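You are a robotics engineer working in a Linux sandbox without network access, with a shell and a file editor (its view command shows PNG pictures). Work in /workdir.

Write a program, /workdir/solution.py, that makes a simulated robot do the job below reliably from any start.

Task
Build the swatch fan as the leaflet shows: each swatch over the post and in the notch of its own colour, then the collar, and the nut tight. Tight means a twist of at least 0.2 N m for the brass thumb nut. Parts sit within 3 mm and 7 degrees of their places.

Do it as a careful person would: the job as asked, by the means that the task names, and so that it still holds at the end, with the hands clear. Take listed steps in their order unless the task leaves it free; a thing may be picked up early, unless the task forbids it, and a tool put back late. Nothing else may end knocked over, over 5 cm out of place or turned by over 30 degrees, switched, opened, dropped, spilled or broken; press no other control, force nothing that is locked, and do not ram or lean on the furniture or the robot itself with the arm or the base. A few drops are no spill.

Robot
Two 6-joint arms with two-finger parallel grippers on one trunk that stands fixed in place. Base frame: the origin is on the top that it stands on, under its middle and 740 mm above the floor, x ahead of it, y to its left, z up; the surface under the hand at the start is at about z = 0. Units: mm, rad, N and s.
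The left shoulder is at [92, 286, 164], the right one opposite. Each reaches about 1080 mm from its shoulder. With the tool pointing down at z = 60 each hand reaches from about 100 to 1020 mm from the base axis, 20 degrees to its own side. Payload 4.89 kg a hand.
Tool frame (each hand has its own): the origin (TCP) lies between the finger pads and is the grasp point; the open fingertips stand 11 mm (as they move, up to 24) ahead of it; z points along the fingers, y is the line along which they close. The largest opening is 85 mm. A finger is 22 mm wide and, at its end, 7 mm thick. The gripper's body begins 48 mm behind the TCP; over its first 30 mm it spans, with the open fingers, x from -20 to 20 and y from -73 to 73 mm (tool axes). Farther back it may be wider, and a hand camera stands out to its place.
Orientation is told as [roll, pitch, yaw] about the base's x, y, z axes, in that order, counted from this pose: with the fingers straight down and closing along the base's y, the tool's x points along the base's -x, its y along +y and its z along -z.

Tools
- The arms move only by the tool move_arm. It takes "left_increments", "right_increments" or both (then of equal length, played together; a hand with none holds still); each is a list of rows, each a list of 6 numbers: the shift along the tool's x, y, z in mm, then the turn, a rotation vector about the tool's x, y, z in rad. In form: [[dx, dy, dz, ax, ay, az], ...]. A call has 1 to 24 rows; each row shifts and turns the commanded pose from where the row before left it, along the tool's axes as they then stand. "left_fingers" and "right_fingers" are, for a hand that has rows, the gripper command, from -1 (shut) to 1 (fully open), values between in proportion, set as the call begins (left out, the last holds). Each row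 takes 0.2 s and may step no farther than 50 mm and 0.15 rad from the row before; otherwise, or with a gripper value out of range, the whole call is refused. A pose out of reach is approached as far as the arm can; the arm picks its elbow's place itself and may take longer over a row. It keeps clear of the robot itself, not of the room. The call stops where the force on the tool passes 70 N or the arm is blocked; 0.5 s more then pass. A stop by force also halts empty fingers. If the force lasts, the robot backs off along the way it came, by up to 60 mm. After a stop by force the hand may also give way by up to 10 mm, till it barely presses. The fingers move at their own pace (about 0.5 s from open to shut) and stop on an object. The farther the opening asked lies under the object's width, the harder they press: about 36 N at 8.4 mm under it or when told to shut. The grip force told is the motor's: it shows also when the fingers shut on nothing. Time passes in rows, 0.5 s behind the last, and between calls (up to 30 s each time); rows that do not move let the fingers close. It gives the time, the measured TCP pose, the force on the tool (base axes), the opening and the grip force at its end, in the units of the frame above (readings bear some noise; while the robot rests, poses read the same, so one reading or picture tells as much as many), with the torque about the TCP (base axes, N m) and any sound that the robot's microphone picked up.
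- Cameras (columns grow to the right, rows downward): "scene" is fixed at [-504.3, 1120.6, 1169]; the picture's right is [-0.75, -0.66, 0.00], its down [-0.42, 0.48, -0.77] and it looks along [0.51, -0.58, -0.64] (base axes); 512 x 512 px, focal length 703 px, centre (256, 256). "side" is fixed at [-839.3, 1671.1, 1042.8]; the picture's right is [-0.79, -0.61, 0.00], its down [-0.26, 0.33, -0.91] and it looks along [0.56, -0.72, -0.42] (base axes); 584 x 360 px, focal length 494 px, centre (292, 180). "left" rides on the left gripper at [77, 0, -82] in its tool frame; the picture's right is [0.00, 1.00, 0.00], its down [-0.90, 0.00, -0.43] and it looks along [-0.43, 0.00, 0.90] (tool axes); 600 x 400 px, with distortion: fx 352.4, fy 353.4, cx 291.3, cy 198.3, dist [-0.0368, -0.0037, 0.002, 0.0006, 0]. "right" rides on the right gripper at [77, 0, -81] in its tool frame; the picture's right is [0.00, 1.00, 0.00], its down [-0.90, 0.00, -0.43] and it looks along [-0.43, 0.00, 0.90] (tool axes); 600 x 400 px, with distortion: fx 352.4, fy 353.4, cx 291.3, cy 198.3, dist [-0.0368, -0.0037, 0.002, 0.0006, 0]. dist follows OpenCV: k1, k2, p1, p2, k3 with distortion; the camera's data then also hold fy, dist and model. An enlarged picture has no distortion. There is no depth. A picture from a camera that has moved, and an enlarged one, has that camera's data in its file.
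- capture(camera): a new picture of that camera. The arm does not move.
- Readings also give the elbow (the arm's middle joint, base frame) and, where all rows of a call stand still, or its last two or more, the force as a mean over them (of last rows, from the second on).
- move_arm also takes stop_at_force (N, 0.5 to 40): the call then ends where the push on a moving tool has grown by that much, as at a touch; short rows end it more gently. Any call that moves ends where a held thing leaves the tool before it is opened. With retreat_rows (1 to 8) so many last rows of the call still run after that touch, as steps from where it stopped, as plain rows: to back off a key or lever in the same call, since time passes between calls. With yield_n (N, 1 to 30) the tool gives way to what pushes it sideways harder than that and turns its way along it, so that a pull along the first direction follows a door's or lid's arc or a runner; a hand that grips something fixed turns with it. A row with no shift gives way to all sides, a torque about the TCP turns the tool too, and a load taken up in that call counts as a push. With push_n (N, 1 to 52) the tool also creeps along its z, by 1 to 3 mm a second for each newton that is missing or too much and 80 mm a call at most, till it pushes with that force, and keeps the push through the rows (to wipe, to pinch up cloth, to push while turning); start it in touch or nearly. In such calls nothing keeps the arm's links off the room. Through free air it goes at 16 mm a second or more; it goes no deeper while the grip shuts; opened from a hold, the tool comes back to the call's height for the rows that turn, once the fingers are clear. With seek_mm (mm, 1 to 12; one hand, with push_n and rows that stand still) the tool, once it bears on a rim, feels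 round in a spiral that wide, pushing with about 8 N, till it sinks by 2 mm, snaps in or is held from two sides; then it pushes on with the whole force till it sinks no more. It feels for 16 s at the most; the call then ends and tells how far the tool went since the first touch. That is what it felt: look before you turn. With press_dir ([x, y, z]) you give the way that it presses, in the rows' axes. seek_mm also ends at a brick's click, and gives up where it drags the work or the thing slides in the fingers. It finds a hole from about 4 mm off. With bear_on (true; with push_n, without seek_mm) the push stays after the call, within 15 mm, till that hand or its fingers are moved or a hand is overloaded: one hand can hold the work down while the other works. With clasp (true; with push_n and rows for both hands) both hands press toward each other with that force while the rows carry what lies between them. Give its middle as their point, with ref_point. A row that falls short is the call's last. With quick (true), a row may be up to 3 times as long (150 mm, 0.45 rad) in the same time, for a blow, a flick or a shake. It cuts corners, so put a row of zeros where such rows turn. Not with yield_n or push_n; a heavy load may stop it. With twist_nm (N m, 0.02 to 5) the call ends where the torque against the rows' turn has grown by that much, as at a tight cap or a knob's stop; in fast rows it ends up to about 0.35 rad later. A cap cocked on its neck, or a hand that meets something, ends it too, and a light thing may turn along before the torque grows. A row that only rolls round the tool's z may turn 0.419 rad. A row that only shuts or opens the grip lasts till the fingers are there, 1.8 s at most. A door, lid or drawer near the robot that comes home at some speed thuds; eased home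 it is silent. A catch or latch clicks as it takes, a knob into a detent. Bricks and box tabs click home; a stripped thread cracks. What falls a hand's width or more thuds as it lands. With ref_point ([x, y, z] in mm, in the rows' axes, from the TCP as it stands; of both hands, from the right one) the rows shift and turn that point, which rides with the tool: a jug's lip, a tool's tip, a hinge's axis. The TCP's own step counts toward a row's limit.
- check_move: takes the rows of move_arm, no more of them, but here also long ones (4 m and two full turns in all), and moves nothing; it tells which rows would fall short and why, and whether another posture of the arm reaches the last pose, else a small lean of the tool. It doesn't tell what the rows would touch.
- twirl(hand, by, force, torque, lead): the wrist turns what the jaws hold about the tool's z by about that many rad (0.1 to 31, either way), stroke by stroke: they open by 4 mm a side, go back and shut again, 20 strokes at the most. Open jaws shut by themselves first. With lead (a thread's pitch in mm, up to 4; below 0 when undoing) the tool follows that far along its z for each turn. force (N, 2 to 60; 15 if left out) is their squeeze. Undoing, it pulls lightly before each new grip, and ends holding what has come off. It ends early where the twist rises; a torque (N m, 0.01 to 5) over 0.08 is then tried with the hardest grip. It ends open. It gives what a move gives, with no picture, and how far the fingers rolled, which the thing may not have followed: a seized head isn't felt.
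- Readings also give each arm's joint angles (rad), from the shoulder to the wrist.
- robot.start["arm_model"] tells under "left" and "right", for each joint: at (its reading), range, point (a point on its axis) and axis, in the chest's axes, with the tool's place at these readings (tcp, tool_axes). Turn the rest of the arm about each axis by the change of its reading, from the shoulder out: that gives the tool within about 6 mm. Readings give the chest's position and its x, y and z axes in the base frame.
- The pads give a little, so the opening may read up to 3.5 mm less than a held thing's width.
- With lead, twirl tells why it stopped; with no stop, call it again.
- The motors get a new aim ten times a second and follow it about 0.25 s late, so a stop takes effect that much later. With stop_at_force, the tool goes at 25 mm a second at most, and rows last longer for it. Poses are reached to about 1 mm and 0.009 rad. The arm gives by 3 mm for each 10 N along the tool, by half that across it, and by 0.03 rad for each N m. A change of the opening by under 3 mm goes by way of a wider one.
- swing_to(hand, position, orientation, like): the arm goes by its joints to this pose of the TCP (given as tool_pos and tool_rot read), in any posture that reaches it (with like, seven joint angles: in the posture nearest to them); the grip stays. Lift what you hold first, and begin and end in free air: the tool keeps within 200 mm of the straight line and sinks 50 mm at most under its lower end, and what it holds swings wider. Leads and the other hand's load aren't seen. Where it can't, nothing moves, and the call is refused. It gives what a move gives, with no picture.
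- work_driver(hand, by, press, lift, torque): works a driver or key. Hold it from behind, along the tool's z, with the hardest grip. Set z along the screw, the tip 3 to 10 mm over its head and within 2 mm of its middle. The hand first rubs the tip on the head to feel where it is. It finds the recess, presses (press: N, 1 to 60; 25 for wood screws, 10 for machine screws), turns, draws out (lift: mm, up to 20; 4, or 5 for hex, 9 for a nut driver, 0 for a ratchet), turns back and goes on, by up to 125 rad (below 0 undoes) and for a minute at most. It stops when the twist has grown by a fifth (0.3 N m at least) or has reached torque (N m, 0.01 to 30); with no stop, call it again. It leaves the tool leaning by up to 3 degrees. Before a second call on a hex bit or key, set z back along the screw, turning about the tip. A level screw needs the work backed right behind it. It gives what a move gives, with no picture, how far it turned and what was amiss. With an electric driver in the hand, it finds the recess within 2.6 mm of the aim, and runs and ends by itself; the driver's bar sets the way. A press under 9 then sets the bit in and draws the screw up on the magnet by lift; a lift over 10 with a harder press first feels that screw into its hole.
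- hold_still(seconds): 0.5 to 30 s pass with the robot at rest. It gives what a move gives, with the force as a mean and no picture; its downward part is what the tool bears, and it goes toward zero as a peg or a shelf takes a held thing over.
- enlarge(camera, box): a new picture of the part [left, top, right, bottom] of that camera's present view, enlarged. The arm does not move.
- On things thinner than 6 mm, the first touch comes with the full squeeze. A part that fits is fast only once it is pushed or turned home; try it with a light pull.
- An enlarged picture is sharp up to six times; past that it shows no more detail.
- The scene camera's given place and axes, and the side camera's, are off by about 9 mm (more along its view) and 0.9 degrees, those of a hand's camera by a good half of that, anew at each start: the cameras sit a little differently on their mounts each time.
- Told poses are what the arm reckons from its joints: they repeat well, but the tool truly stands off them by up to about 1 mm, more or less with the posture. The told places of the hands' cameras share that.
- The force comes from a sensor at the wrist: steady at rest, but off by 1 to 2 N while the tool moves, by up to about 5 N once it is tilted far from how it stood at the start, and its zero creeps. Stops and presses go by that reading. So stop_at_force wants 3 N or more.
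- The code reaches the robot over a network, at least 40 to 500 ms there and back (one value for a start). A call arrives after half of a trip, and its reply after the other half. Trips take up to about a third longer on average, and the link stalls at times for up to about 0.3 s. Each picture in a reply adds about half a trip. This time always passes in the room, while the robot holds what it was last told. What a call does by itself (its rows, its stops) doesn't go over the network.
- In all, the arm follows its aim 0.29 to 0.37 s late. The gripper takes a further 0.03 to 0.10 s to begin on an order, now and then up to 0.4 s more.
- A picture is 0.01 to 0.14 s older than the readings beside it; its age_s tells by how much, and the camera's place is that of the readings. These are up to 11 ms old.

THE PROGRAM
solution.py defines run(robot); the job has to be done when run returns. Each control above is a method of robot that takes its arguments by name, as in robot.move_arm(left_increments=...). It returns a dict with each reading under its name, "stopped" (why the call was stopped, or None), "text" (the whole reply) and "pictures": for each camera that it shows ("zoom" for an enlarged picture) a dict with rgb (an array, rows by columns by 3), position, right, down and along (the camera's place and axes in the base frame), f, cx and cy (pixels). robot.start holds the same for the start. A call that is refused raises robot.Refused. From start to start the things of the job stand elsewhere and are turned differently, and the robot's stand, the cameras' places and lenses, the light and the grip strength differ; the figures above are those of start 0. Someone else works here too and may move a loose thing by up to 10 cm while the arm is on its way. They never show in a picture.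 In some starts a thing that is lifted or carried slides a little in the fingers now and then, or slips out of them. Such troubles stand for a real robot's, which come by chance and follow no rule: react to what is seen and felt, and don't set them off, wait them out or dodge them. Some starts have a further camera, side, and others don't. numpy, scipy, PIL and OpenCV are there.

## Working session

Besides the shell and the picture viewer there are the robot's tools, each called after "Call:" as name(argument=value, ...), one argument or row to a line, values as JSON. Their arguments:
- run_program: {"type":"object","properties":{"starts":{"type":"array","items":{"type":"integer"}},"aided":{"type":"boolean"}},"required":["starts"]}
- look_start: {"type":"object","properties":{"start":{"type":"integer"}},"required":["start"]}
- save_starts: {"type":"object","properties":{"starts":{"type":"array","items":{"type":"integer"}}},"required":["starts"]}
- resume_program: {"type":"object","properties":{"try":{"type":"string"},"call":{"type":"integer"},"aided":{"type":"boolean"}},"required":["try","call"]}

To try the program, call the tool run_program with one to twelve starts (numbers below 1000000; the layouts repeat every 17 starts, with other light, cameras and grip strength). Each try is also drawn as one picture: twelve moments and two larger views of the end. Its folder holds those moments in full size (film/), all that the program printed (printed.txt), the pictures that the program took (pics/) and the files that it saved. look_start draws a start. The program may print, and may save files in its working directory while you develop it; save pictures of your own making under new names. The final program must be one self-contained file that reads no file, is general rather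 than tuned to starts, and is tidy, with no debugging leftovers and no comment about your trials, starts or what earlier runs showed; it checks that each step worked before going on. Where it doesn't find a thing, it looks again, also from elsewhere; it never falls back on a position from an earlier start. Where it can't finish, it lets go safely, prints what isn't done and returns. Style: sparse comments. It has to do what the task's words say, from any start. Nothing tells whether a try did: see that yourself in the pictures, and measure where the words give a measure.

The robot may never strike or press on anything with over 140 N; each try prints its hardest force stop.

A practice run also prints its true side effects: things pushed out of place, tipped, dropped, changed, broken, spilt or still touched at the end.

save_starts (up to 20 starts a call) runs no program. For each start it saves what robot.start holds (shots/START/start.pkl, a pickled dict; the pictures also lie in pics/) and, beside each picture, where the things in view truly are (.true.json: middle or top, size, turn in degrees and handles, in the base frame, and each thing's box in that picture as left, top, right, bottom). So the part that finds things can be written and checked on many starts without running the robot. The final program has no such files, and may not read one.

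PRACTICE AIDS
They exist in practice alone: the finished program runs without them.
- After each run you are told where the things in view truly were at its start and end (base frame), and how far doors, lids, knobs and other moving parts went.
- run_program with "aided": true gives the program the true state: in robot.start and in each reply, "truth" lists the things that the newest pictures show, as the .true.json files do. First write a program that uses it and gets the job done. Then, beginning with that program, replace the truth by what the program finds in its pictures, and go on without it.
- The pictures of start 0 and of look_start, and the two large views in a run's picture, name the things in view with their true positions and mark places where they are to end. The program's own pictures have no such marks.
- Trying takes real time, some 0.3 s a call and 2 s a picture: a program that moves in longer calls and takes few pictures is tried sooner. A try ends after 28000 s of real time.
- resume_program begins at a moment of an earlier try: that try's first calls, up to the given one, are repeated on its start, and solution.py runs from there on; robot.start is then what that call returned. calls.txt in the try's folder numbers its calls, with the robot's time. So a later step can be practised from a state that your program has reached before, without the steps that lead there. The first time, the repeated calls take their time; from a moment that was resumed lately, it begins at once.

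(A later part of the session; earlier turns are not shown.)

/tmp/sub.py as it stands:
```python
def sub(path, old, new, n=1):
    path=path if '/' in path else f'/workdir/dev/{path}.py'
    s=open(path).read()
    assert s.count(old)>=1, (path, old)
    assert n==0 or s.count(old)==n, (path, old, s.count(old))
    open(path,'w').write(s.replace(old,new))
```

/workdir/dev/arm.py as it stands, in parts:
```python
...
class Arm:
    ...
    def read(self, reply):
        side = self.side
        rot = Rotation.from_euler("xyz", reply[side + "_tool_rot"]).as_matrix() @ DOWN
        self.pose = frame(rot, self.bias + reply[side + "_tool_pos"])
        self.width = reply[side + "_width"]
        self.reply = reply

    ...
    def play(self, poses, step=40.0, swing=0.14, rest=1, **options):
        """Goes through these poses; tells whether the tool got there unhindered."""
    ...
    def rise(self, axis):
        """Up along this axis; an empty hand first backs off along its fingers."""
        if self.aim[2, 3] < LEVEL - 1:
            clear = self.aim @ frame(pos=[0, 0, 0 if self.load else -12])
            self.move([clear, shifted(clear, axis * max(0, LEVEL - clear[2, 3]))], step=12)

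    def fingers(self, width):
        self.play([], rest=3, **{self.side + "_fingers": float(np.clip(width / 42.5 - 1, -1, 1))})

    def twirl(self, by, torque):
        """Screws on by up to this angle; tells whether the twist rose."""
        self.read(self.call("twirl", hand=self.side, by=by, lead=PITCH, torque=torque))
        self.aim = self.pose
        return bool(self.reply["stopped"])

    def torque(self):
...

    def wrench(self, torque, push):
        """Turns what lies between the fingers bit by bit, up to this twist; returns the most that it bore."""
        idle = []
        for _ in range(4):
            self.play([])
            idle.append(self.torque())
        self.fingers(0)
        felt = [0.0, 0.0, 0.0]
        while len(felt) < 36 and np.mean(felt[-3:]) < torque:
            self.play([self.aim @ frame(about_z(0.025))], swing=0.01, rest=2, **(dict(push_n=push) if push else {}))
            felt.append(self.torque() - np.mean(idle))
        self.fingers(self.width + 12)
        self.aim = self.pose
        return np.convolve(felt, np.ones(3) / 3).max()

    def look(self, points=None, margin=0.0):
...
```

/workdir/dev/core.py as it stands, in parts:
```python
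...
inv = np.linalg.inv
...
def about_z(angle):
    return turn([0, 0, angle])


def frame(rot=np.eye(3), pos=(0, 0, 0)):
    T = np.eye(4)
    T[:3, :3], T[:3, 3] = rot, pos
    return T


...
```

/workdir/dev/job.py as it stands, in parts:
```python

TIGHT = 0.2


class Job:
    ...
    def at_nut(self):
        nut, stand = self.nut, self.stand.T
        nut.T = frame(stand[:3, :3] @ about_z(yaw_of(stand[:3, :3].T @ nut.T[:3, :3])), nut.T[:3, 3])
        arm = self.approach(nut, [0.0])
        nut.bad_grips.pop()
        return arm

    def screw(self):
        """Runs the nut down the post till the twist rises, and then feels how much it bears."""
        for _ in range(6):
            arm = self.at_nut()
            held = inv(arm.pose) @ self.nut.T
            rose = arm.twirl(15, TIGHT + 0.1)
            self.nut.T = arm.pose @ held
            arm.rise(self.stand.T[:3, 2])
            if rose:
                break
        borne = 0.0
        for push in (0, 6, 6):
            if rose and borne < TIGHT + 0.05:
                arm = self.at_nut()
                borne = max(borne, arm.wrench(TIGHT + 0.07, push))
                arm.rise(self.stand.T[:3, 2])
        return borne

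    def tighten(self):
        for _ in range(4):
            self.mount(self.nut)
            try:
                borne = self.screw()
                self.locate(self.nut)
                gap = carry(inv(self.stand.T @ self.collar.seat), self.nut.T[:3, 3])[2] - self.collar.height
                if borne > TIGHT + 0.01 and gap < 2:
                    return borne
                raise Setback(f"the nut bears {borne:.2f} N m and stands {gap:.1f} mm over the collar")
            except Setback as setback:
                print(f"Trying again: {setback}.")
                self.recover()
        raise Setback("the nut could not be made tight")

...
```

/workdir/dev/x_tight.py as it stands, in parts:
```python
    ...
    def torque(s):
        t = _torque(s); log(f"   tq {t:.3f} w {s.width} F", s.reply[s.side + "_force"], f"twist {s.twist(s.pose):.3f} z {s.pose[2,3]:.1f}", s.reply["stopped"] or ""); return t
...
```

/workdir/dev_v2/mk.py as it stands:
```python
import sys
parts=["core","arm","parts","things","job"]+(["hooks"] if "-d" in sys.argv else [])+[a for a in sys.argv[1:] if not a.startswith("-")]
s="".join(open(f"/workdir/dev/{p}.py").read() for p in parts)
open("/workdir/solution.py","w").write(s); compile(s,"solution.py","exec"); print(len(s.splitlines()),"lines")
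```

```bash
cd /workdir && cut -c1-220 runs/043_start48/log.txt | grep -v "match\|stand fit" | head -120; ls runs/043_start48 | head -30
```

```text
[715 1328s] STAND -29.5 [ 28.23 237.79   0.63]
[723 1343s] {'name': 'brass thumb nut', 'centre': [25.0, 236.0, 65.0], 'size': [26.0, 26.0, 13.0], 'yaw': 56.0, 'tilt': 3, 'foot_top_z': [58.0, 72.0]}
[748 1361s] plan nut right [ 0.   0.  26.6] [ 0.  0. 30.] twist -0.19 cpu 0.4
[752 1372s] #505 approach nut q=0.99 moved [-0.01 -1.5  -0.1 ] [-0.19  0.02 -0.05]
[755 1413s] STOP twirl the twist at the wrist rose to the torque asked for
[755 1413s] twirl right 7.313 5 the twist at the wrist rose to the torque asked for twist -0.44
[755 1413s] t: 1413.0
left_tool_pos: [78.0, 838.3, 249.7]
left_tool_rot: [0.0, 0.003, 1.85]
left_force: [0.6, -1.0, 0.3]
left_mean force: [0.34, -0.9, 0.29]
left_moment: [0.16, 0.07, 0.0]
left_width: 85.2
left_gripper_force: 0.0
left_joint angles: [-1.854, -0.201, 0.0, 1.998, 1.796, 1.571, -0.003]
left_elbow: [90.0, 341.1, 581.0]
right_tool_pos: [25.2, 237.1, 84.9]
right_tool_rot: [-0.035, -0.033, 0.998]
right_force: [0.3, -0.3, -0.5]
right_mean force: [0.17, -0.29, -0.4]
right_moment: [0.04, 0.04, 0.0]
right_width: 37.2
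right_gripper_force: 0.0
right_joint angles: [1.436, 0.518, 0.0, 1.611, 2.145, 1.616, 0.438]
right_elbow: [80.9, -210.1, 532.8]
chest position: [-0.0, -0.0, 163.9]
chest axes: [[1.0, 0.0, 0.0], [0.0, 1.0, 0.0], [0.0, 0.0, 1.0]]
fingers rolled: 7.313
strokes: 5
stopped: the twist at the wrist rose to the torque asked for
[767 1444s] STAND -29.7 [ 28.2  238.21   0.59]
[775 1459s] {'name': 'brass thumb nut', 'centre': [25.0, 236.0, 64.0], 'size': [26.0, 26.0, 13.0], 'yaw': -23.0, 'tilt': 3, 'foot_top_z': [56.0, 71.0]}
[793 1477s] plan nut right [ 0.   0.  26.6] [ 0.  0. 30.] twist -0.01 cpu 0.3
[797 1487s] #510 approach nut q=1.00 moved [ 0.09 -1.32  0.05] [0.21 0.   0.13]
[800 1492s]    tq 0.006 w 37.2 F [0.3, -0.6, -0.4] twist -0.008 z 85.1 
[801 1493s]    tq 0.008 w 37.2 F [0.2, -0.4, -0.3] twist -0.008 z 85.1 
[802 1494s]    tq 0.016 w 37.2 F [0.4, -0.6, -0.5] twist -0.008 z 85.1 
[803 1495s]    tq 0.016 w 37.2 F [0.2, -0.6, -0.4] twist -0.008 z 85.1 
[805 1498s]    tq 0.091 w 25.2 F [-1.1, 1.6, 5.5] twist -0.027 z 85.4 
[806 1500s]    tq 0.070 w 24.8 F [-1.6, 1.0, 5.5] twist -0.051 z 85.4 
[807 1502s]    tq 0.122 w 24.8 F [-1.9, 1.2, 5.8] twist -0.075 z 85.4 
[808 1503s]    tq 0.133 w 24.8 F [-1.8, 0.9, 5.4] twist -0.099 z 85.4 
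[809 1505s]    tq 0.120 w 24.8 F [-2.0, 1.4, 5.2] twist -0.122 z 85.4 
[810 1507s]    tq 0.151 w 24.8 F [-2.2, 0.5, 5.6] twist -0.151 z 85.4 
[811 1509s]    tq 0.154 w 24.8 F [-1.9, -0.3, 8.0] twist -0.175 z 85.3 
[812 1510s]    tq 0.129 w 24.8 F [-2.5, 0.9, 5.0] twist -0.200 z 85.4 
[813 1512s]    tq 0.161 w 24.8 F [-1.0, 0.4, 5.3] twist -0.222 z 85.3 
[814 1514s]    tq 0.149 w 24.8 F [-1.2, 0.7, 5.7] twist -0.252 z 85.4 
[815 1516s]    tq 0.181 w 24.8 F [-2.0, 1.0, 5.5] twist -0.271 z 85.3 
[816 1517s]    tq 0.160 w 24.8 F [-1.2, 0.4, 5.1] twist -0.296 z 85.3 
[817 1519s]    tq 0.206 w 24.8 F [-2.3, 1.3, 6.1] twist -0.324 z 85.3 
[818 1521s]    tq 0.185 w 24.8 F [-2.1, 1.4, 6.2] twist -0.346 z 85.3 
[819 1523s]    tq 0.214 w 24.8 F [-1.8, 1.1, 5.3] twist -0.372 z 85.3 
[820 1524s]    tq 0.220 w 24.8 F [-1.6, 0.6, 5.7] twist -0.393 z 85.3 
[821 1526s]    tq 0.250 w 24.8 F [-1.1, 1.2, 5.5] twist -0.420 z 85.4 
[822 1528s]    tq 0.270 w 24.8 F [-1.8, 0.9, 5.5] twist -0.447 z 85.3 
[823 1530s]    tq 0.323 w 24.8 F [-1.2, 1.2, 5.6] twist -0.475 z 85.3 
[824 1531s]    tq 0.299 w 24.8 F [0.8, 0.6, 6.0] twist -0.497 z 85.4 
[825 1534s] wrench (0.27, 6) 0.286 calls 26
[837 1564s] STAND -31.2 [ 29.03 238.32   0.73]
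[845 1578s] {'name': 'brass thumb nut', 'centre': [26.0, 237.0, 64.0], 'size': [26.0, 26.0, 13.0], 'yaw': -52.0, 'tilt': 3, 'foot_top_z': [56.0, 71.0]}
[865 1596s] plan nut right [ 0.   0.  26.6] [ 0.  0. 30.] twist 0.01 cpu 0.4
[866 1598s]    not arrived right  
[869 1606s] #515 approach nut q=1.00 moved [-0.05 -1.39  0.51] [ 0.22 -0.02  0.03]
[872 1611s]    tq 0.019 w 36.8 F [0.0, -0.3, -0.3] twist 0.016 z 85.6 
[873 1612s]    tq 0.011 w 36.8 F [0.1, 0.0, -0.1] twist 0.016 z 85.6 
[874 1613s]    tq 0.012 w 36.8 F [0.0, 0.1, -0.1] twist 0.016 z 85.6 
[875 1614s]    tq 0.018 w 36.8 F [0.3, -0.3, -0.1] twist 0.016 z 85.6 
[877 1617s]    tq 0.222 w 26.0 F [0.6, -2.0, 6.7] twist -0.003 z 85.5 
[878 1619s]    tq 0.152 w 26.0 F [0.2, -1.5, 6.1] twist -0.022 z 85.9 
[879 1621s]    tq 0.202 w 26.0 F [1.1, -2.5, 7.3] twist -0.052 z 85.8 
[880 1622s]    tq 0.183 w 26.0 F [0.3, -1.6, 5.8] twist -0.074 z 85.8 
[881 1624s]    tq 0.156 w 25.6 F [0.4, -2.0, 6.9] twist -0.103 z 85.6 
[882 1626s]    tq 0.157 w 25.6 F [-0.4, 0.2, 5.7] twist -0.125 z 85.6 
[883 1628s]    tq 0.098 w 25.6 F [-0.7, 0.6, 6.1] twist -0.149 z 85.5 
[884 1630s]    tq 0.096 w 25.6 F [-1.1, 0.7, 6.1] twist -0.176 z 85.4 
[885 1631s]    tq 0.087 w 25.2 F [-0.6, 0.3, 6.1] twist -0.206 z 85.2 
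[886 1633s]    tq 0.018 w 25.2 F [-1.0, 0.7, 6.3] twist -0.229 z 85.2 
[887 1635s]    tq 0.020 w 25.2 F [-0.7, 1.3, 6.1] twist -0.256 z 85.1 
[888 1636s]    tq -0.030 w 24.8 F [0.0, -1.4, 6.5] twist -0.286 z 85.0 
[889 1638s]    tq -0.031 w 24.8 F [-1.4, 0.7, 6.2] twist -0.304 z 85.0 
[890 1640s]    tq -0.131 w 24.4 F [0.0, -2.5, 7.7] twist -0.335 z 84.9 
[891 1642s]    tq 0.024 w 24.4 F [0.5, -1.1, 5.0] twist -0.359 z 84.8 
[892 1644s]    tq 0.120 w 24.0 F [-0.3, 0.6, 5.8] twist -0.379 z 84.7 
[893 1645s]    tq 0.211 w 24.0 F [-0.2, 1.0, 3.8] twist -0.402 z 84.6 
[894 1647s]    tq 0.252 w 24.0 F [-0.2, 1.8, 4.9] twist -0.426 z 84.6 
[895 1649s]    tq 0.361 w 24.0 F [-0.4, 0.5, 6.4] twist -0.447 z 84.5 
[896 1651s]    tq 0.323 w 24.4 F [-2.4, 0.5, 6.0] twist -0.470 z 84.5 
[897 1652s] wrench (0.27, 6) 0.297 calls 26
[909 1684s] STAND -31.8 [ 28.88 238.8    0.58]
[917 1700s] {'name': 'brass thumb nut', 'centre': [26.0, 237.0, 64.0], 'size': [26.0, 26.0, 13.0], 'yaw': -55.0, 'tilt': 3, 'foot_top_z': [56.0, 71.0]}
calls.txt
dbg_501_stand_m1.jpg
dbg_502_stand_m2.jpg
dbg_503_nut_m1.jpg
dbg_504_nut_m2.jpg
dbg_505_nut_approach.jpg
dbg_506_stand_m1.jpg
dbg_507_stand_m2.jpg
dbg_508_nut_m1.jpg
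dbg_509_nut_m2.jpg
dbg_510_nut_approach.jpg
dbg_511_stand_m1.jpg
dbg_512_stand_m2.jpg
dbg_513_nut_m1.jpg
dbg_514_nut_m2.jpg
dbg_515_nut_approach.jpg
dbg_516_stand_m1.jpg
dbg_517_stand_m2.jpg
dbg_518_nut_m1.jpg
dbg_519_nut_m2.jpg
film
film.png
log.txt
m_502.pkl
m_504.pkl
m_506.pkl
m_507.pkl
m_509.pkl
m_511.pkl
m_512.pkl
```

```bash
cd /workdir && cat dev/sub.py && python3 - <<'EOF'
exec(open('dev/sub.py').read())
sub('arm', '''    def wrench(self, torque, push):
        """Turns what lies between the fingers bit by bit, up to this twist; returns the most that it bore."""
''', '''    def wrench(self, least, most):
        """Turns the nut bit by bit till it bears the most twist, or the fingers slip past the least; returns what it bore."""
''')
sub('arm', '''        felt = [0.0, 0.0, 0.0]
        while len(felt) < 36 and np.mean(felt[-3:]) < torque:
            self.play([self.aim @ frame(about_z(0.025))], swing=0.01, rest=2, **(dict(push_n=push) if push else {}))
            felt.append(self.torque() - np.mean(idle))
        self.fingers(self.width + 12)
        self.aim = self.pose
        return np.convolve(felt, np.ones(3) / 3).max()
''', '''        felt, borne = [0.0, 0.0, 0.0], 0.0
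        while len(felt) < 50 and borne < most and (borne < least or felt[-1] > borne - 0.08):
            self.play([self.aim @ frame(about_z(0.025))], swing=0.01, rest=2, push_n=6)
            felt.append(self.torque() - np.mean(idle))
            borne = max(borne, np.mean(felt[-3:]))
        self.fingers(self.width + 12)
        self.aim = self.pose
        return borne
''')
sub('arm', '''        return bool(self.reply["stopped"])
''', '''        return "twist" in (self.reply["stopped"] or "")
''')
sub('job', '''        """Runs the nut down the post till the twist rises, and then feels how much it bears."""''', '''        """Runs the nut down the post till the twist rises, then tightens it by feel; returns the twist that it bore."""''')
sub('job', "arm.twirl(15, TIGHT + 0.1)", "arm.twirl(15, 0.6 * TIGHT)")
sub('job', '''        for push in (0, 6, 6):
            if rose and borne < TIGHT + 0.05:
                arm = self.at_nut()
                borne = max(borne, arm.wrench(TIGHT + 0.07, push))
''', '''        for least in (TIGHT + 0.05, TIGHT + 0.04, TIGHT + 0.03, TIGHT + 0.02):
            if rose and borne < least:
                arm = self.at_nut()
                borne = arm.wrench(least - 0.01, TIGHT + 0.07)
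''')
EOF
grep -h "twirl" runs/0{24,25,33,39}*/log.txt runs/0{24,25,33,39}*/printed.txt 2>/dev/null | cut -c1-260 | sort | uniq | head -50
```

```text
def sub(path, old, new, n=1):
    path=path if '/' in path else f'/workdir/dev/{path}.py'
    s=open(path).read()
    assert s.count(old)>=1, (path, old)
    assert n==0 or s.count(old)==n, (path, old, s.count(old))
    open(path,'w').write(s.replace(old,new))
[336 810s] STOP twirl the twist at the wrist rose to the torque asked for
[338 823s] STOP twirl the twist at the wrist rose to the torque asked for
[342 719s] twirl right 14.992 7 None twist -0.35
[351 791s] twirl right 14.992 7 None twist -0.30
[360 847s] STOP twirl the twist at the wrist rose to the torque asked for
[360 847s] twirl right 8.221 6 the twist at the wrist rose to the torque asked for twist 0.09
[383 773s] twirl right 14.992 6 None twist -2.61
[393 841s] twirl right 14.992 6 None twist -2.43
[403 892s] STOP twirl the twist at the wrist rose to the torque asked for
[403 892s] twirl right 8.133 5 the twist at the wrist rose to the torque asked for twist -1.18
[447 903s] STOP twirl the arm has no room for the strokes
[447 903s] twirl left 0.052 3 the arm has no room for the strokes twist 0.85
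[531 1289s] twirl left 14.992 6 None twist -2.28
[541 1361s] twirl left 14.992 6 None twist -2.63
[551 1420s] STOP twirl the twist at the wrist rose to the torque asked for
[551 1420s] twirl left 8.29 5 the twist at the wrist rose to the torque asked for twist -1.60
[729 1220s] twirl right 14.992 6 None twist -2.37
[739 1298s] twirl right 14.992 7 None twist 0.33
[748 1348s] STOP twirl the twist at the wrist rose to the torque asked for
[748 1348s] twirl right 7.976 5 the twist at the wrist rose to the torque asked for twist -1.16
twirl0 t: 700.8 | right_tool_pos: [315.4, -22.2, 92.6] | right_tool_rot: [-0.002, -0.005, -1.518] | right_mean force: [-0.59, 0.0, -0.05] | right_moment: [-0.02, -0.12, -0.01] | right_width: 38.9 | right_gripper_force: 0.1 | fingers rolled: 14.992 | strokes: 6
twirl1 t: 762.4 | right_tool_pos: [314.0, -22.6, 90.3] | right_tool_rot: [-0.012, 0.007, -0.808] | right_mean force: [-0.52, -0.54, -0.32] | right_moment: [0.0, -0.09, -0.01] | right_width: 38.9 | right_gripper_force: 0.1 | fingers rolled: 14.992 | strokes: 6
twirl2 t: 810.4 | right_tool_pos: [314.2, -23.5, 87.7] | right_tool_rot: [0.004, 0.008, 0.622] | right_mean force: [0.27, -0.75, 0.75] | right_moment: [0.07, 0.01, -0.01] | right_width: 39.6 | right_gripper_force: 0.1 | fingers rolled: 8.936 | strokes: 5 | sto
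twirl3 t: 822.8 | right_tool_pos: [314.2, -23.7, 87.8] | right_tool_rot: [0.003, 0.009, 0.602] | right_mean force: [-0.2, -0.32, -0.2] | right_moment: [-0.02, -0.01, -0.01] | right_width: 36.4 | right_gripper_force: 0.2 | fingers rolled: 0.0 | strokes: 2 | sto
```

```bash
cd /workdir && python3 - <<'EOF'
exec(open('dev/sub.py').read())
s=open('dev/job.py').read()
a=s.index('    def screw(self):'); b=s.index('    def tighten(self):')
s=s[:a]+'''    def screw(self):
        """Runs the nut down the post till the twist rises, then tightens it by feel; returns the twist that it bore."""
        snug, borne, least = False, 0.0, TIGHT + 0.05
        for _ in range(10):
            arm = self.at_nut()
            held = inv(arm.pose) @ self.nut.T
            if snug:
                least = max(least - 0.01, TIGHT + 0.02)
                borne = arm.wrench(least, TIGHT + 0.07)
                snug = borne > SNUG
            else:
                snug = arm.twirl(15, SNUG)
            self.nut.T = arm.pose @ held
            arm.rise(self.stand.T[:3, 2])
            if borne > least:
                break
        return borne

'''+s[b:]
s=s.replace("TIGHT = 0.2\n","TIGHT, SNUG = 0.2, 0.12\n")
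open('dev/job.py','w').write(s)
EOF
python3 dev/mk.py -d && cat dev/mock2.py && (timeout 550 python3 dev/mock2.py 2>&1 | tail -40); nproc
```

```text
1702 lines
import sys,time
exec(open('/workdir/dev/mock.py').read().split('if __name__')[0])
def six(T): return f"{T[:3,3].round()} {np.degrees(rotvec(T[:3,:3])).round()}"
for l in map(int,sys.argv[1:]) if sys.argv[1:] else range(17):
    job=job_for(l); job.draw_back(); fill(job,l); out=[]
    for a in job.arms: a.fingers=lambda w:None
    t0=time.process_time()
    for t in job.loose:
        try:
            a,g=job.plan(t); out.append(f"{a.side[0]}{g[0,3]:.0f}{'f' if g[0,0]>0 and t in job.swatches else ''}{'' if any(job.ways(a,t,inv(g))) else ' RELAY'}{f' lean{tilt_of(-g[:3,2]):.2f}' if abs(g[2,2])<.99 else ''}")
        except Setback as e: out.append("NOPLAN")
    print(l,out,f"{time.process_time()-t0:.1f}s")
    for k in (0,3,5):
        t=job.swatches[k]; job.loose=job.swatches[k:]+[job.collar,job.nut]; t0=time.process_time()
        t.T=job.stand.T@frame(about_z(0.3)@turn([0,-0.3,0]),[10,-25,10]); t.overturned=True; steps=[]
        try:
            for i in range(4):
                a,g=job.plan(t); a.aim=a.pose=t.T@g; a.load,a.held,a.grasp=t,inv(g),t.width(g)
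                way=job.way(a,t,a.held)
                if way:
                    steps.append(f"FLIP {a.side[0]} lean {tilt_of(-g[:3,2]):.1f}{'f' if g[0,0]>0 else ''} to {way[-1][:2,3].round()} tw {a.twist(a.aim):.1f}->{a.twist(way[0]):.1f}"); a.load=None; break
                job.set_down(a); t.T=shifted(t.T,UP*21*(t.T[2,3]<0)); t.T[2,3]=RAIL if min(norm((carry(t.T,(43,0,0))-carry(h,(43,0,0)))[:2]) for h in job.homes)<5 else BOARD
                steps.append(f"relay {a.side[0]} {t.T[:3,3].round()} yaw {yaw_of(t.T[:3,:3]):.1f}")
        except Setback as e: steps.append(str(e))
        t.overturned=False
        for a in job.arms: a.load=None
        print("    ",k,steps,f"{time.process_time()-t0:.1f}s")
7 ['l30', 'l30', 'l30', 'l30', 'l30', 'l30', 'l0', 'l0'] 0.9s
     0 ['FLIP l lean 0.9 to [270. -60.] tw 0.6->1.1'] 0.4s
     3 ['FLIP l lean 0.9 to [270. -60.] tw 0.6->1.1'] 0.4s
     5 ['FLIP l lean 0.9 to [270. -60.] tw 0.6->1.1'] 0.4s
8 ['r30', 'l30', 'r30', 'l30', 'r30', 'l30', 'l0', 'r0'] 0.9s
     0 ['FLIP r lean 0.9 to [ 296. -183.] tw -1.4->-0.6'] 0.3s
     3 ['FLIP r lean 0.9 to [309. 177.] tw -1.4->-1.1'] 0.3s
     5 ['FLIP r lean 0.9 to [306. 117.] tw -1.4->-1.1'] 0.3s
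9 ['r30', 'r30', 'r30', 'l30', 'r30', 'r30', 'r0', 'r0'] 1.0s
     0 ['FLIP r lean 0.9 to [315. -32.] tw -0.9->-0.9'] 0.6s
     3 ['FLIP r lean 0.9 to [317. 158.] tw -0.9->-1.1'] 0.5s
     5 ['FLIP r lean 0.9 to [317.  98.] tw -0.9->-1.0'] 0.5s
10 ['r30', 'l30', 'r30', 'l30', 'r30', 'l30', 'l0', 'l0'] 2.0s
     0 ['FLIP l lean 0.9f to [ 307. -170.] tw -0.0->-2.0'] 0.6s
     3 ['FLIP l lean 0.9f to [ 307. -170.] tw -0.0->-2.0'] 0.6s
     5 ['FLIP l lean 0.9f to [ 307. -170.] tw -0.0->-2.0'] 0.5s
11 ['r30', 'l30', 'r30', 'l30', 'r30', 'l30', 'l0', 'r0'] 2.0s
     0 ['FLIP r lean 0.9 to [ 282. -147.] tw -1.4->-0.7'] 0.4s
     3 ['FLIP r lean 0.9 to [280. 163.] tw -1.4->-1.1'] 0.3s
     5 ['FLIP r lean 0.9 to [281. 103.] tw -1.4->-1.1'] 0.3s
12 ['r30', 'l30', 'r30', 'l30', 'r30', 'l30', 'l0', 'r0'] 1.3s
     0 ['FLIP r lean 0.9 to [241. -97.] tw 1.2->-0.9'] 0.6s
     3 ['FLIP r lean 0.9 to [230. 223.] tw 1.2->-1.2'] 0.3s
     5 ['FLIP r lean 0.9 to [232. 163.] tw 1.2->-1.2'] 0.3s
13 ['r30', 'r30', 'r30', 'l30', 'r30', 'r30', 'r0', 'r0'] 1.0s
     0 ['FLIP r lean 0.5 to [309.  45.] tw 0.2->-1.1'] 0.2s
     3 ['FLIP r lean 0.5 to [314. 165.] tw 0.2->-1.2'] 0.3s
     5 ['FLIP r lean 0.5 to [312. 105.] tw 0.2->-1.1'] 0.3s
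14 ['r30', 'l30', 'l30', 'l30', 'l30', 'l30', 'l6 RELAY lean0.50', 'l0'] 1.1s
     0 ['FLIP l lean 0.9 to [212. 146.] tw 0.3->0.9'] 0.4s
     3 ['FLIP l lean 0.9 to [212. 146.] tw 0.3->0.9'] 0.4s
     5 ['FLIP l lean 0.9 to [212. 146.] tw 0.3->0.9'] 0.4s
15 ['r30', 'r30', 'r30', 'l30', 'r30', 'r30', 'l0', 'l0'] 1.0s
     0 ['FLIP r lean 0.5 to [253.  68.] tw 0.9->-1.2'] 0.3s
     3 ['FLIP r lean 0.5 to [253. 208.] tw 0.9->-1.3'] 0.3s
     5 ['FLIP r lean 0.5 to [253. 148.] tw 0.9->-1.2'] 0.3s
16 ['r30', 'l30', 'r30', 'l30', 'r30', 'r30f', 'l0', 'l0'] 1.0s
     0 ['FLIP l lean 0.9 to [ 313. -273.] tw -0.3->1.2'] 0.4s
     3 ['FLIP l lean 0.9 to [311. 167.] tw -0.3->0.5'] 0.4s
     5 ['FLIP l lean 0.9 to [311. 107.] tw -0.3->0.7'] 0.3s
2
```

Call:
run_program(
  starts=[51,52,206,55,56,57],
  aided=true,
)

```text
start 51: the program ran to its end; ended at 1262 s after 534 calls; force stops 0; side effects: none; picture: runs/045_start51/film.png
truly, at the start (base frame, mm): swatch stand middle [255.0, 12.0, 40.0], turned -18.0 degrees; red swatch middle [355.0, -217.0, 18.0], turned -89.0 degrees; orange swatch middle [343.0, 223.0, 18.0], turned -89.0 degrees; yellow swatch middle [358.0, -337.0, 18.0], turned -89.0 degrees; green swatch middle [342.0, 283.0, 18.0], turned -89.0 degrees; blue swatch middle [356.0, -277.0, 18.0], turned -89.0 degrees; purple swatch middle [345.0, 163.0, 18.0], turned -89.0 degrees; steel collar middle [449.0, -26.0, 10.0], turned -79.0 degrees; brass thumb nut middle [170.0, -273.0, 10.0], turned 118.0 degrees; swatch fan leaflet middle [593.0, -16.0, 133.0], turned -90.0 degrees
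truly, at the end (base frame, mm): swatch stand middle [254.0, 12.0, 40.0], turned -19.0 degrees; red swatch middle [210.0, 29.0, 27.0], turned 31.0 degrees; orange swatch middle [230.0, 37.0, 32.0], turned 11.0 degrees; yellow swatch middle [251.0, 37.0, 37.0], turned -9.0 degrees; green swatch middle [272.0, 30.0, 42.0], turned -29.0 degrees; blue swatch middle [289.0, 17.0, 47.0], turned -49.0 degrees; purple swatch middle [300.0, -1.0, 52.0], turned -69.0 degrees; steel collar middle [242.0, -23.0, 58.0], turned -98.0 degrees; brass thumb nut middle [243.0, -23.0, 68.0], turned -125.0 degrees; folded purple t-shirt middle [222.0, 758.0, 29.0], turned -89.0 degrees
[403] Trying again: the nut is no longer where it was.
[531] The fan is built, and the nut bore 0.28 N m.

start 52: the program ran to its end; ended at 1236 s after 446 calls; force stops 0; side effects: none; picture: runs/045_start52/film.png
truly, at the start (base frame, mm): swatch stand middle [404.0, -21.0, 40.0], turned 105.0 degrees; red swatch middle [374.0, -218.0, 18.0], turned -90.0 degrees; orange swatch middle [371.0, 222.0, 18.0], turned -90.0 degrees; yellow swatch middle [375.0, -338.0, 18.0], turned -90.0 degrees; green swatch middle [371.0, 282.0, 18.0], turned -90.0 degrees; blue swatch middle [375.0, -278.0, 18.0], turned -90.0 degrees; purple swatch middle [372.0, 162.0, 18.0], turned -90.0 degrees; steel collar middle [214.0, 26.0, 10.0], turned -146.0 degrees; brass thumb nut middle [207.0, -40.0, 13.0], turned 61.0 degrees; grey work board middle [342.0, -29.0, 8.0], turned -90.0 degrees; swatch fan leaflet middle [629.0, 39.0, 133.0], turned -89.0 degrees
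truly, at the end (base frame, mm): swatch stand middle [407.0, -19.0, 40.0], turned 106.0 degrees; red swatch middle [417.0, -64.0, 27.0], turned 155.0 degrees; orange swatch middle [400.0, -52.0, 32.0], turned 136.0 degrees; yellow swatch middle [387.0, -35.0, 37.0], turned 115.0 degrees; green swatch middle [382.0, -14.0, 42.0], turned 95.0 degrees; blue swatch middle [383.0, 7.0, 47.0], turned 75.0 degrees; purple swatch middle [392.0, 26.0, 52.0], turned 55.0 degrees; steel collar middle [442.0, -9.0, 58.0], turned -102.0 degrees; brass thumb nut middle [442.0, -9.0, 68.0], turned 27.0 degrees
[230] Trying again: the blue swatch does not go down the post.
[444] The fan is built, and the nut bore 0.24 N m.

start 206: the program ran to its end; ended at 2380 s after 994 calls; force stops 0; side effects: none; picture: runs/045_start206/film.png
truly, at the start (base frame, mm): swatch stand middle [145.0, -743.0, 38.0], turned -19.0 degrees; red swatch middle [358.0, -880.0, 18.0], turned -93.0 degrees; orange swatch middle [378.0, -441.0, 18.0], turned -93.0 degrees; yellow swatch middle [353.0, -1000.0, 18.0], turned -93.0 degrees; green swatch middle [381.0, -381.0, 18.0], turned -93.0 degrees; blue swatch middle [355.0, -940.0, 18.0], turned -93.0 degrees; purple swatch middle [376.0, -501.0, 18.0], turned -93.0 degrees; steel collar middle [403.0, -324.0, 10.0], turned 63.0 degrees; brass thumb nut middle [358.0, -596.0, 13.0], turned 44.0 degrees; grey work board middle [336.0, -689.0, 8.0], turned -93.0 degrees; folded purple t-shirt middle [272.0, 108.0, 29.0], turned -89.0 degrees; folded purple t-shirt middle [279.0, 111.0, 9.0], turned -91.0 degrees; swatch fan leaflet middle [621.0, -704.0, 133.0], turned -90.0 degrees
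truly, at the end (base frame, mm): swatch stand middle [145.0, -747.0, 38.0], turned -17.0 degrees; red swatch middle [101.0, -731.0, 23.0], turned 33.0 degrees; orange swatch middle [120.0, -723.0, 29.0], turned 13.0 degrees; yellow swatch middle [141.0, -722.0, 35.0], turned -7.0 degrees; green swatch middle [161.0, -728.0, 41.0], turned -27.0 degrees; blue swatch middle [178.0, -741.0, 47.0], turned -48.0 degrees; purple swatch middle [189.0, -759.0, 52.0], turned -68.0 degrees; steel collar middle [133.0, -782.0, 56.0], turned -41.0 degrees; brass thumb nut middle [133.0, -782.0, 66.0], turned -35.0 degrees; swatch fan leaflet middle [621.0, -704.0, 133.0], turned -90.0 degrees; grey work board middle [336.0, -689.0, 8.0], turned -93.0 degrees; folded purple t-shirt middle [272.0, 108.0, 29.0], turned -89.0 degrees; folded purple t-shirt middle [279.0, 111.0, 9.0], turned -91.0 degrees
[131] Trying again: the orange swatch does not go down the post.
[194] Trying again: the yellow swatch does not go down the post.
[259] Trying again: the stand is nowhere to be seen.
[322] Trying again: the stand is nowhere to be seen.
[367] Trying again: the yellow swatch slipped out of the fingers.
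[442] Trying again: the yellow swatch does not sit in its place.
[565] Trying again: the purple swatch does not go down the post.
[626] Trying again: the purple swatch does not go down the post.
[670] Trying again: the purple swatch slipped out of the fingers.
[690] Trying again: the fingers met something beside the purple swatch.
[768] Trying again: the collar is no longer where it was.
[799] Trying again: the collar is no longer where it was.
[854] Trying again: the collar does not sit in its place.
[992] The fan is built, and the nut bore 0.28 N m.

start 55: the program ran to its end; ended at 1068 s after 420 calls; force stops 0; side effects: none; picture: runs/045_start55/film.png
truly, at the start (base frame, mm): swatch stand middle [306.0, -73.0, 40.0], turned -2.0 degrees; red swatch middle [402.0, -254.0, 18.0], turned -88.0 degrees; orange swatch middle [388.0, 186.0, 18.0], turned -88.0 degrees; yellow swatch middle [406.0, -374.0, 18.0], turned -88.0 degrees; green swatch middle [386.0, 246.0, 18.0], turned -88.0 degrees; blue swatch middle [404.0, -314.0, 18.0], turned -88.0 degrees; purple swatch middle [390.0, 126.0, 18.0], turned -88.0 degrees; steel collar middle [273.0, 188.0, 10.0], turned 148.0 degrees; brass thumb nut middle [205.0, 75.0, 10.0], turned 78.0 degrees; grey work board middle [365.0, -65.0, 8.0], turned -88.0 degrees; swatch fan leaflet middle [643.0, -66.0, 133.0], turned -90.0 degrees
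truly, at the end (base frame, mm): swatch stand middle [306.0, -75.0, 40.0], turned -3.0 degrees; red swatch middle [260.0, -70.0, 27.0], turned 47.0 degrees; orange swatch middle [276.0, -57.0, 32.0], turned 27.0 degrees; yellow swatch middle [296.0, -51.0, 37.0], turned 7.0 degrees; green swatch middle [318.0, -52.0, 42.0], turned -13.0 degrees; blue swatch middle [338.0, -61.0, 47.0], turned -33.0 degrees; purple swatch middle [353.0, -75.0, 52.0], turned -52.0 degrees; steel collar middle [305.0, -112.0, 58.0], turned 115.0 degrees; brass thumb nut middle [305.0, -111.0, 68.0], turned -22.0 degrees
[418] The fan is built, and the nut bore 0.29 N m.

start 56: the program ran to its end; ended at 1733 s after 700 calls; force stops 0; side effects: none; picture: runs/045_start56/film.png
truly, at the start (base frame, mm): swatch stand middle [327.0, 49.0, 40.0], turned -6.0 degrees; red swatch middle [399.0, -220.0, 18.0], turned -90.0 degrees; orange swatch middle [399.0, 220.0, 18.0], turned -90.0 degrees; yellow swatch middle [399.0, -340.0, 18.0], turned -90.0 degrees; green swatch middle [399.0, 280.0, 18.0], turned -90.0 degrees; blue swatch middle [399.0, -280.0, 18.0], turned -90.0 degrees; purple swatch middle [399.0, 160.0, 18.0], turned -90.0 degrees; steel collar middle [458.0, 51.0, 10.0], turned 171.0 degrees; brass thumb nut middle [140.0, -57.0, 7.0], turned 131.0 degrees; swatch fan leaflet middle [635.0, 5.0, 133.0], turned -89.0 degrees; grey work board middle [368.0, -30.0, 8.0], turned -90.0 degrees; folded purple t-shirt middle [272.0, 758.0, 29.0], turned -89.0 degrees; folded purple t-shirt middle [279.0, 761.0, 9.0], turned -91.0 degrees
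truly, at the end (base frame, mm): swatch stand middle [328.0, 49.0, 40.0], turned -6.0 degrees; red swatch middle [282.0, 57.0, 27.0], turned 44.0 degrees; orange swatch middle [299.0, 68.0, 32.0], turned 24.0 degrees; yellow swatch middle [319.0, 74.0, 37.0], turned 4.0 degrees; green swatch middle [340.0, 71.0, 47.0], turned -15.0 degrees; blue swatch middle [358.0, 62.0, 52.0], turned -35.0 degrees; purple swatch middle [398.0, -139.0, 9.0], turned -89.0 degrees; steel collar middle [458.0, 51.0, 10.0], turned 171.0 degrees; brass thumb nut middle [140.0, -57.0, 7.0], turned 131.0 degrees; folded purple t-shirt middle [272.0, 758.0, 29.0], turned -89.0 degrees; folded purple t-shirt middle [279.0, 761.0, 9.0], turned -91.0 degrees
[52] Trying again: the red swatch slipped out of the fingers.
[205] Trying again: the green swatch does not go down the post.
[288] Trying again: the post is no longer where it was.
[300] Trying again: the post is no longer where it was.
[312] Trying again: the post is no longer where it was.
[345] Trying again: the post is no longer where it was.
[356] Trying again: the post is no longer where it was.
[367] Trying again: the post is no longer where it was.
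[403] Trying again: the post is no longer where it was.
[445] Trying again: the post is no longer where it was.
[486] Trying again: the post is no longer where it was.
[551] Trying again: the post is no longer where it was.
[562] Trying again: the post is no longer where it was.
[573] Trying again: the post is no longer where it was.
[609] Trying again: the post is no longer where it was.
[651] Trying again: the post is no longer where it was.
[692] Trying again: the post is no longer where it was.
[692] Not finished: the purple swatch could not be put in its place. Not done: purple swatch, collar, nut.

start 57: the program ran to its end; ended at 1267 s after 425 calls; force stops 0; side effects: none; picture: runs/045_start57/film.png
truly, at the start (base frame, mm): swatch stand middle [419.0, 40.0, 40.0], turned -100.0 degrees; red swatch middle [382.0, -177.0, 18.0], turned -92.0 degrees; orange swatch middle [400.0, 263.0, 18.0], turned -92.0 degrees; yellow swatch middle [378.0, -297.0, 18.0], turned -92.0 degrees; green swatch middle [402.0, 323.0, 18.0], turned -92.0 degrees; blue swatch middle [380.0, -237.0, 18.0], turned -92.0 degrees; purple swatch middle [398.0, 203.0, 18.0], turned -92.0 degrees; steel collar middle [432.0, 378.0, 10.0], turned -124.0 degrees; brass thumb nut middle [260.0, 59.0, 13.0], turned -18.0 degrees; swatch fan leaflet middle [645.0, 55.0, 133.0], turned -89.0 degrees; grey work board middle [359.0, 14.0, 8.0], turned -92.0 degrees; folded purple t-shirt middle [272.0, 808.0, 29.0], turned -89.0 degrees; folded purple t-shirt middle [279.0, 811.0, 9.0], turned -91.0 degrees
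truly, at the end (base frame, mm): swatch stand middle [419.0, 41.0, 40.0], turned -101.0 degrees; red swatch middle [431.0, 86.0, 27.0], turned -51.0 degrees; orange swatch middle [441.0, 68.0, 32.0], turned -71.0 degrees; yellow swatch middle [444.0, 48.0, 37.0], turned -91.0 degrees; green swatch middle [440.0, 26.0, 42.0], turned -111.0 degrees; blue swatch middle [429.0, 8.0, 47.0], turned -132.0 degrees; purple swatch middle [412.0, -6.0, 52.0], turned -152.0 degrees; steel collar middle [383.0, 48.0, 58.0], turned 163.0 degrees; brass thumb nut middle [383.0, 48.0, 68.0], turned -57.0 degrees; folded purple t-shirt middle [272.0, 808.0, 29.0], turned -89.0 degrees; folded purple t-shirt middle [279.0, 811.0, 9.0], turned -91.0 degrees
[149] Trying again: the yellow swatch does not go down the post.
[423] The fan is built, and the nut bore 0.27 N m.
```

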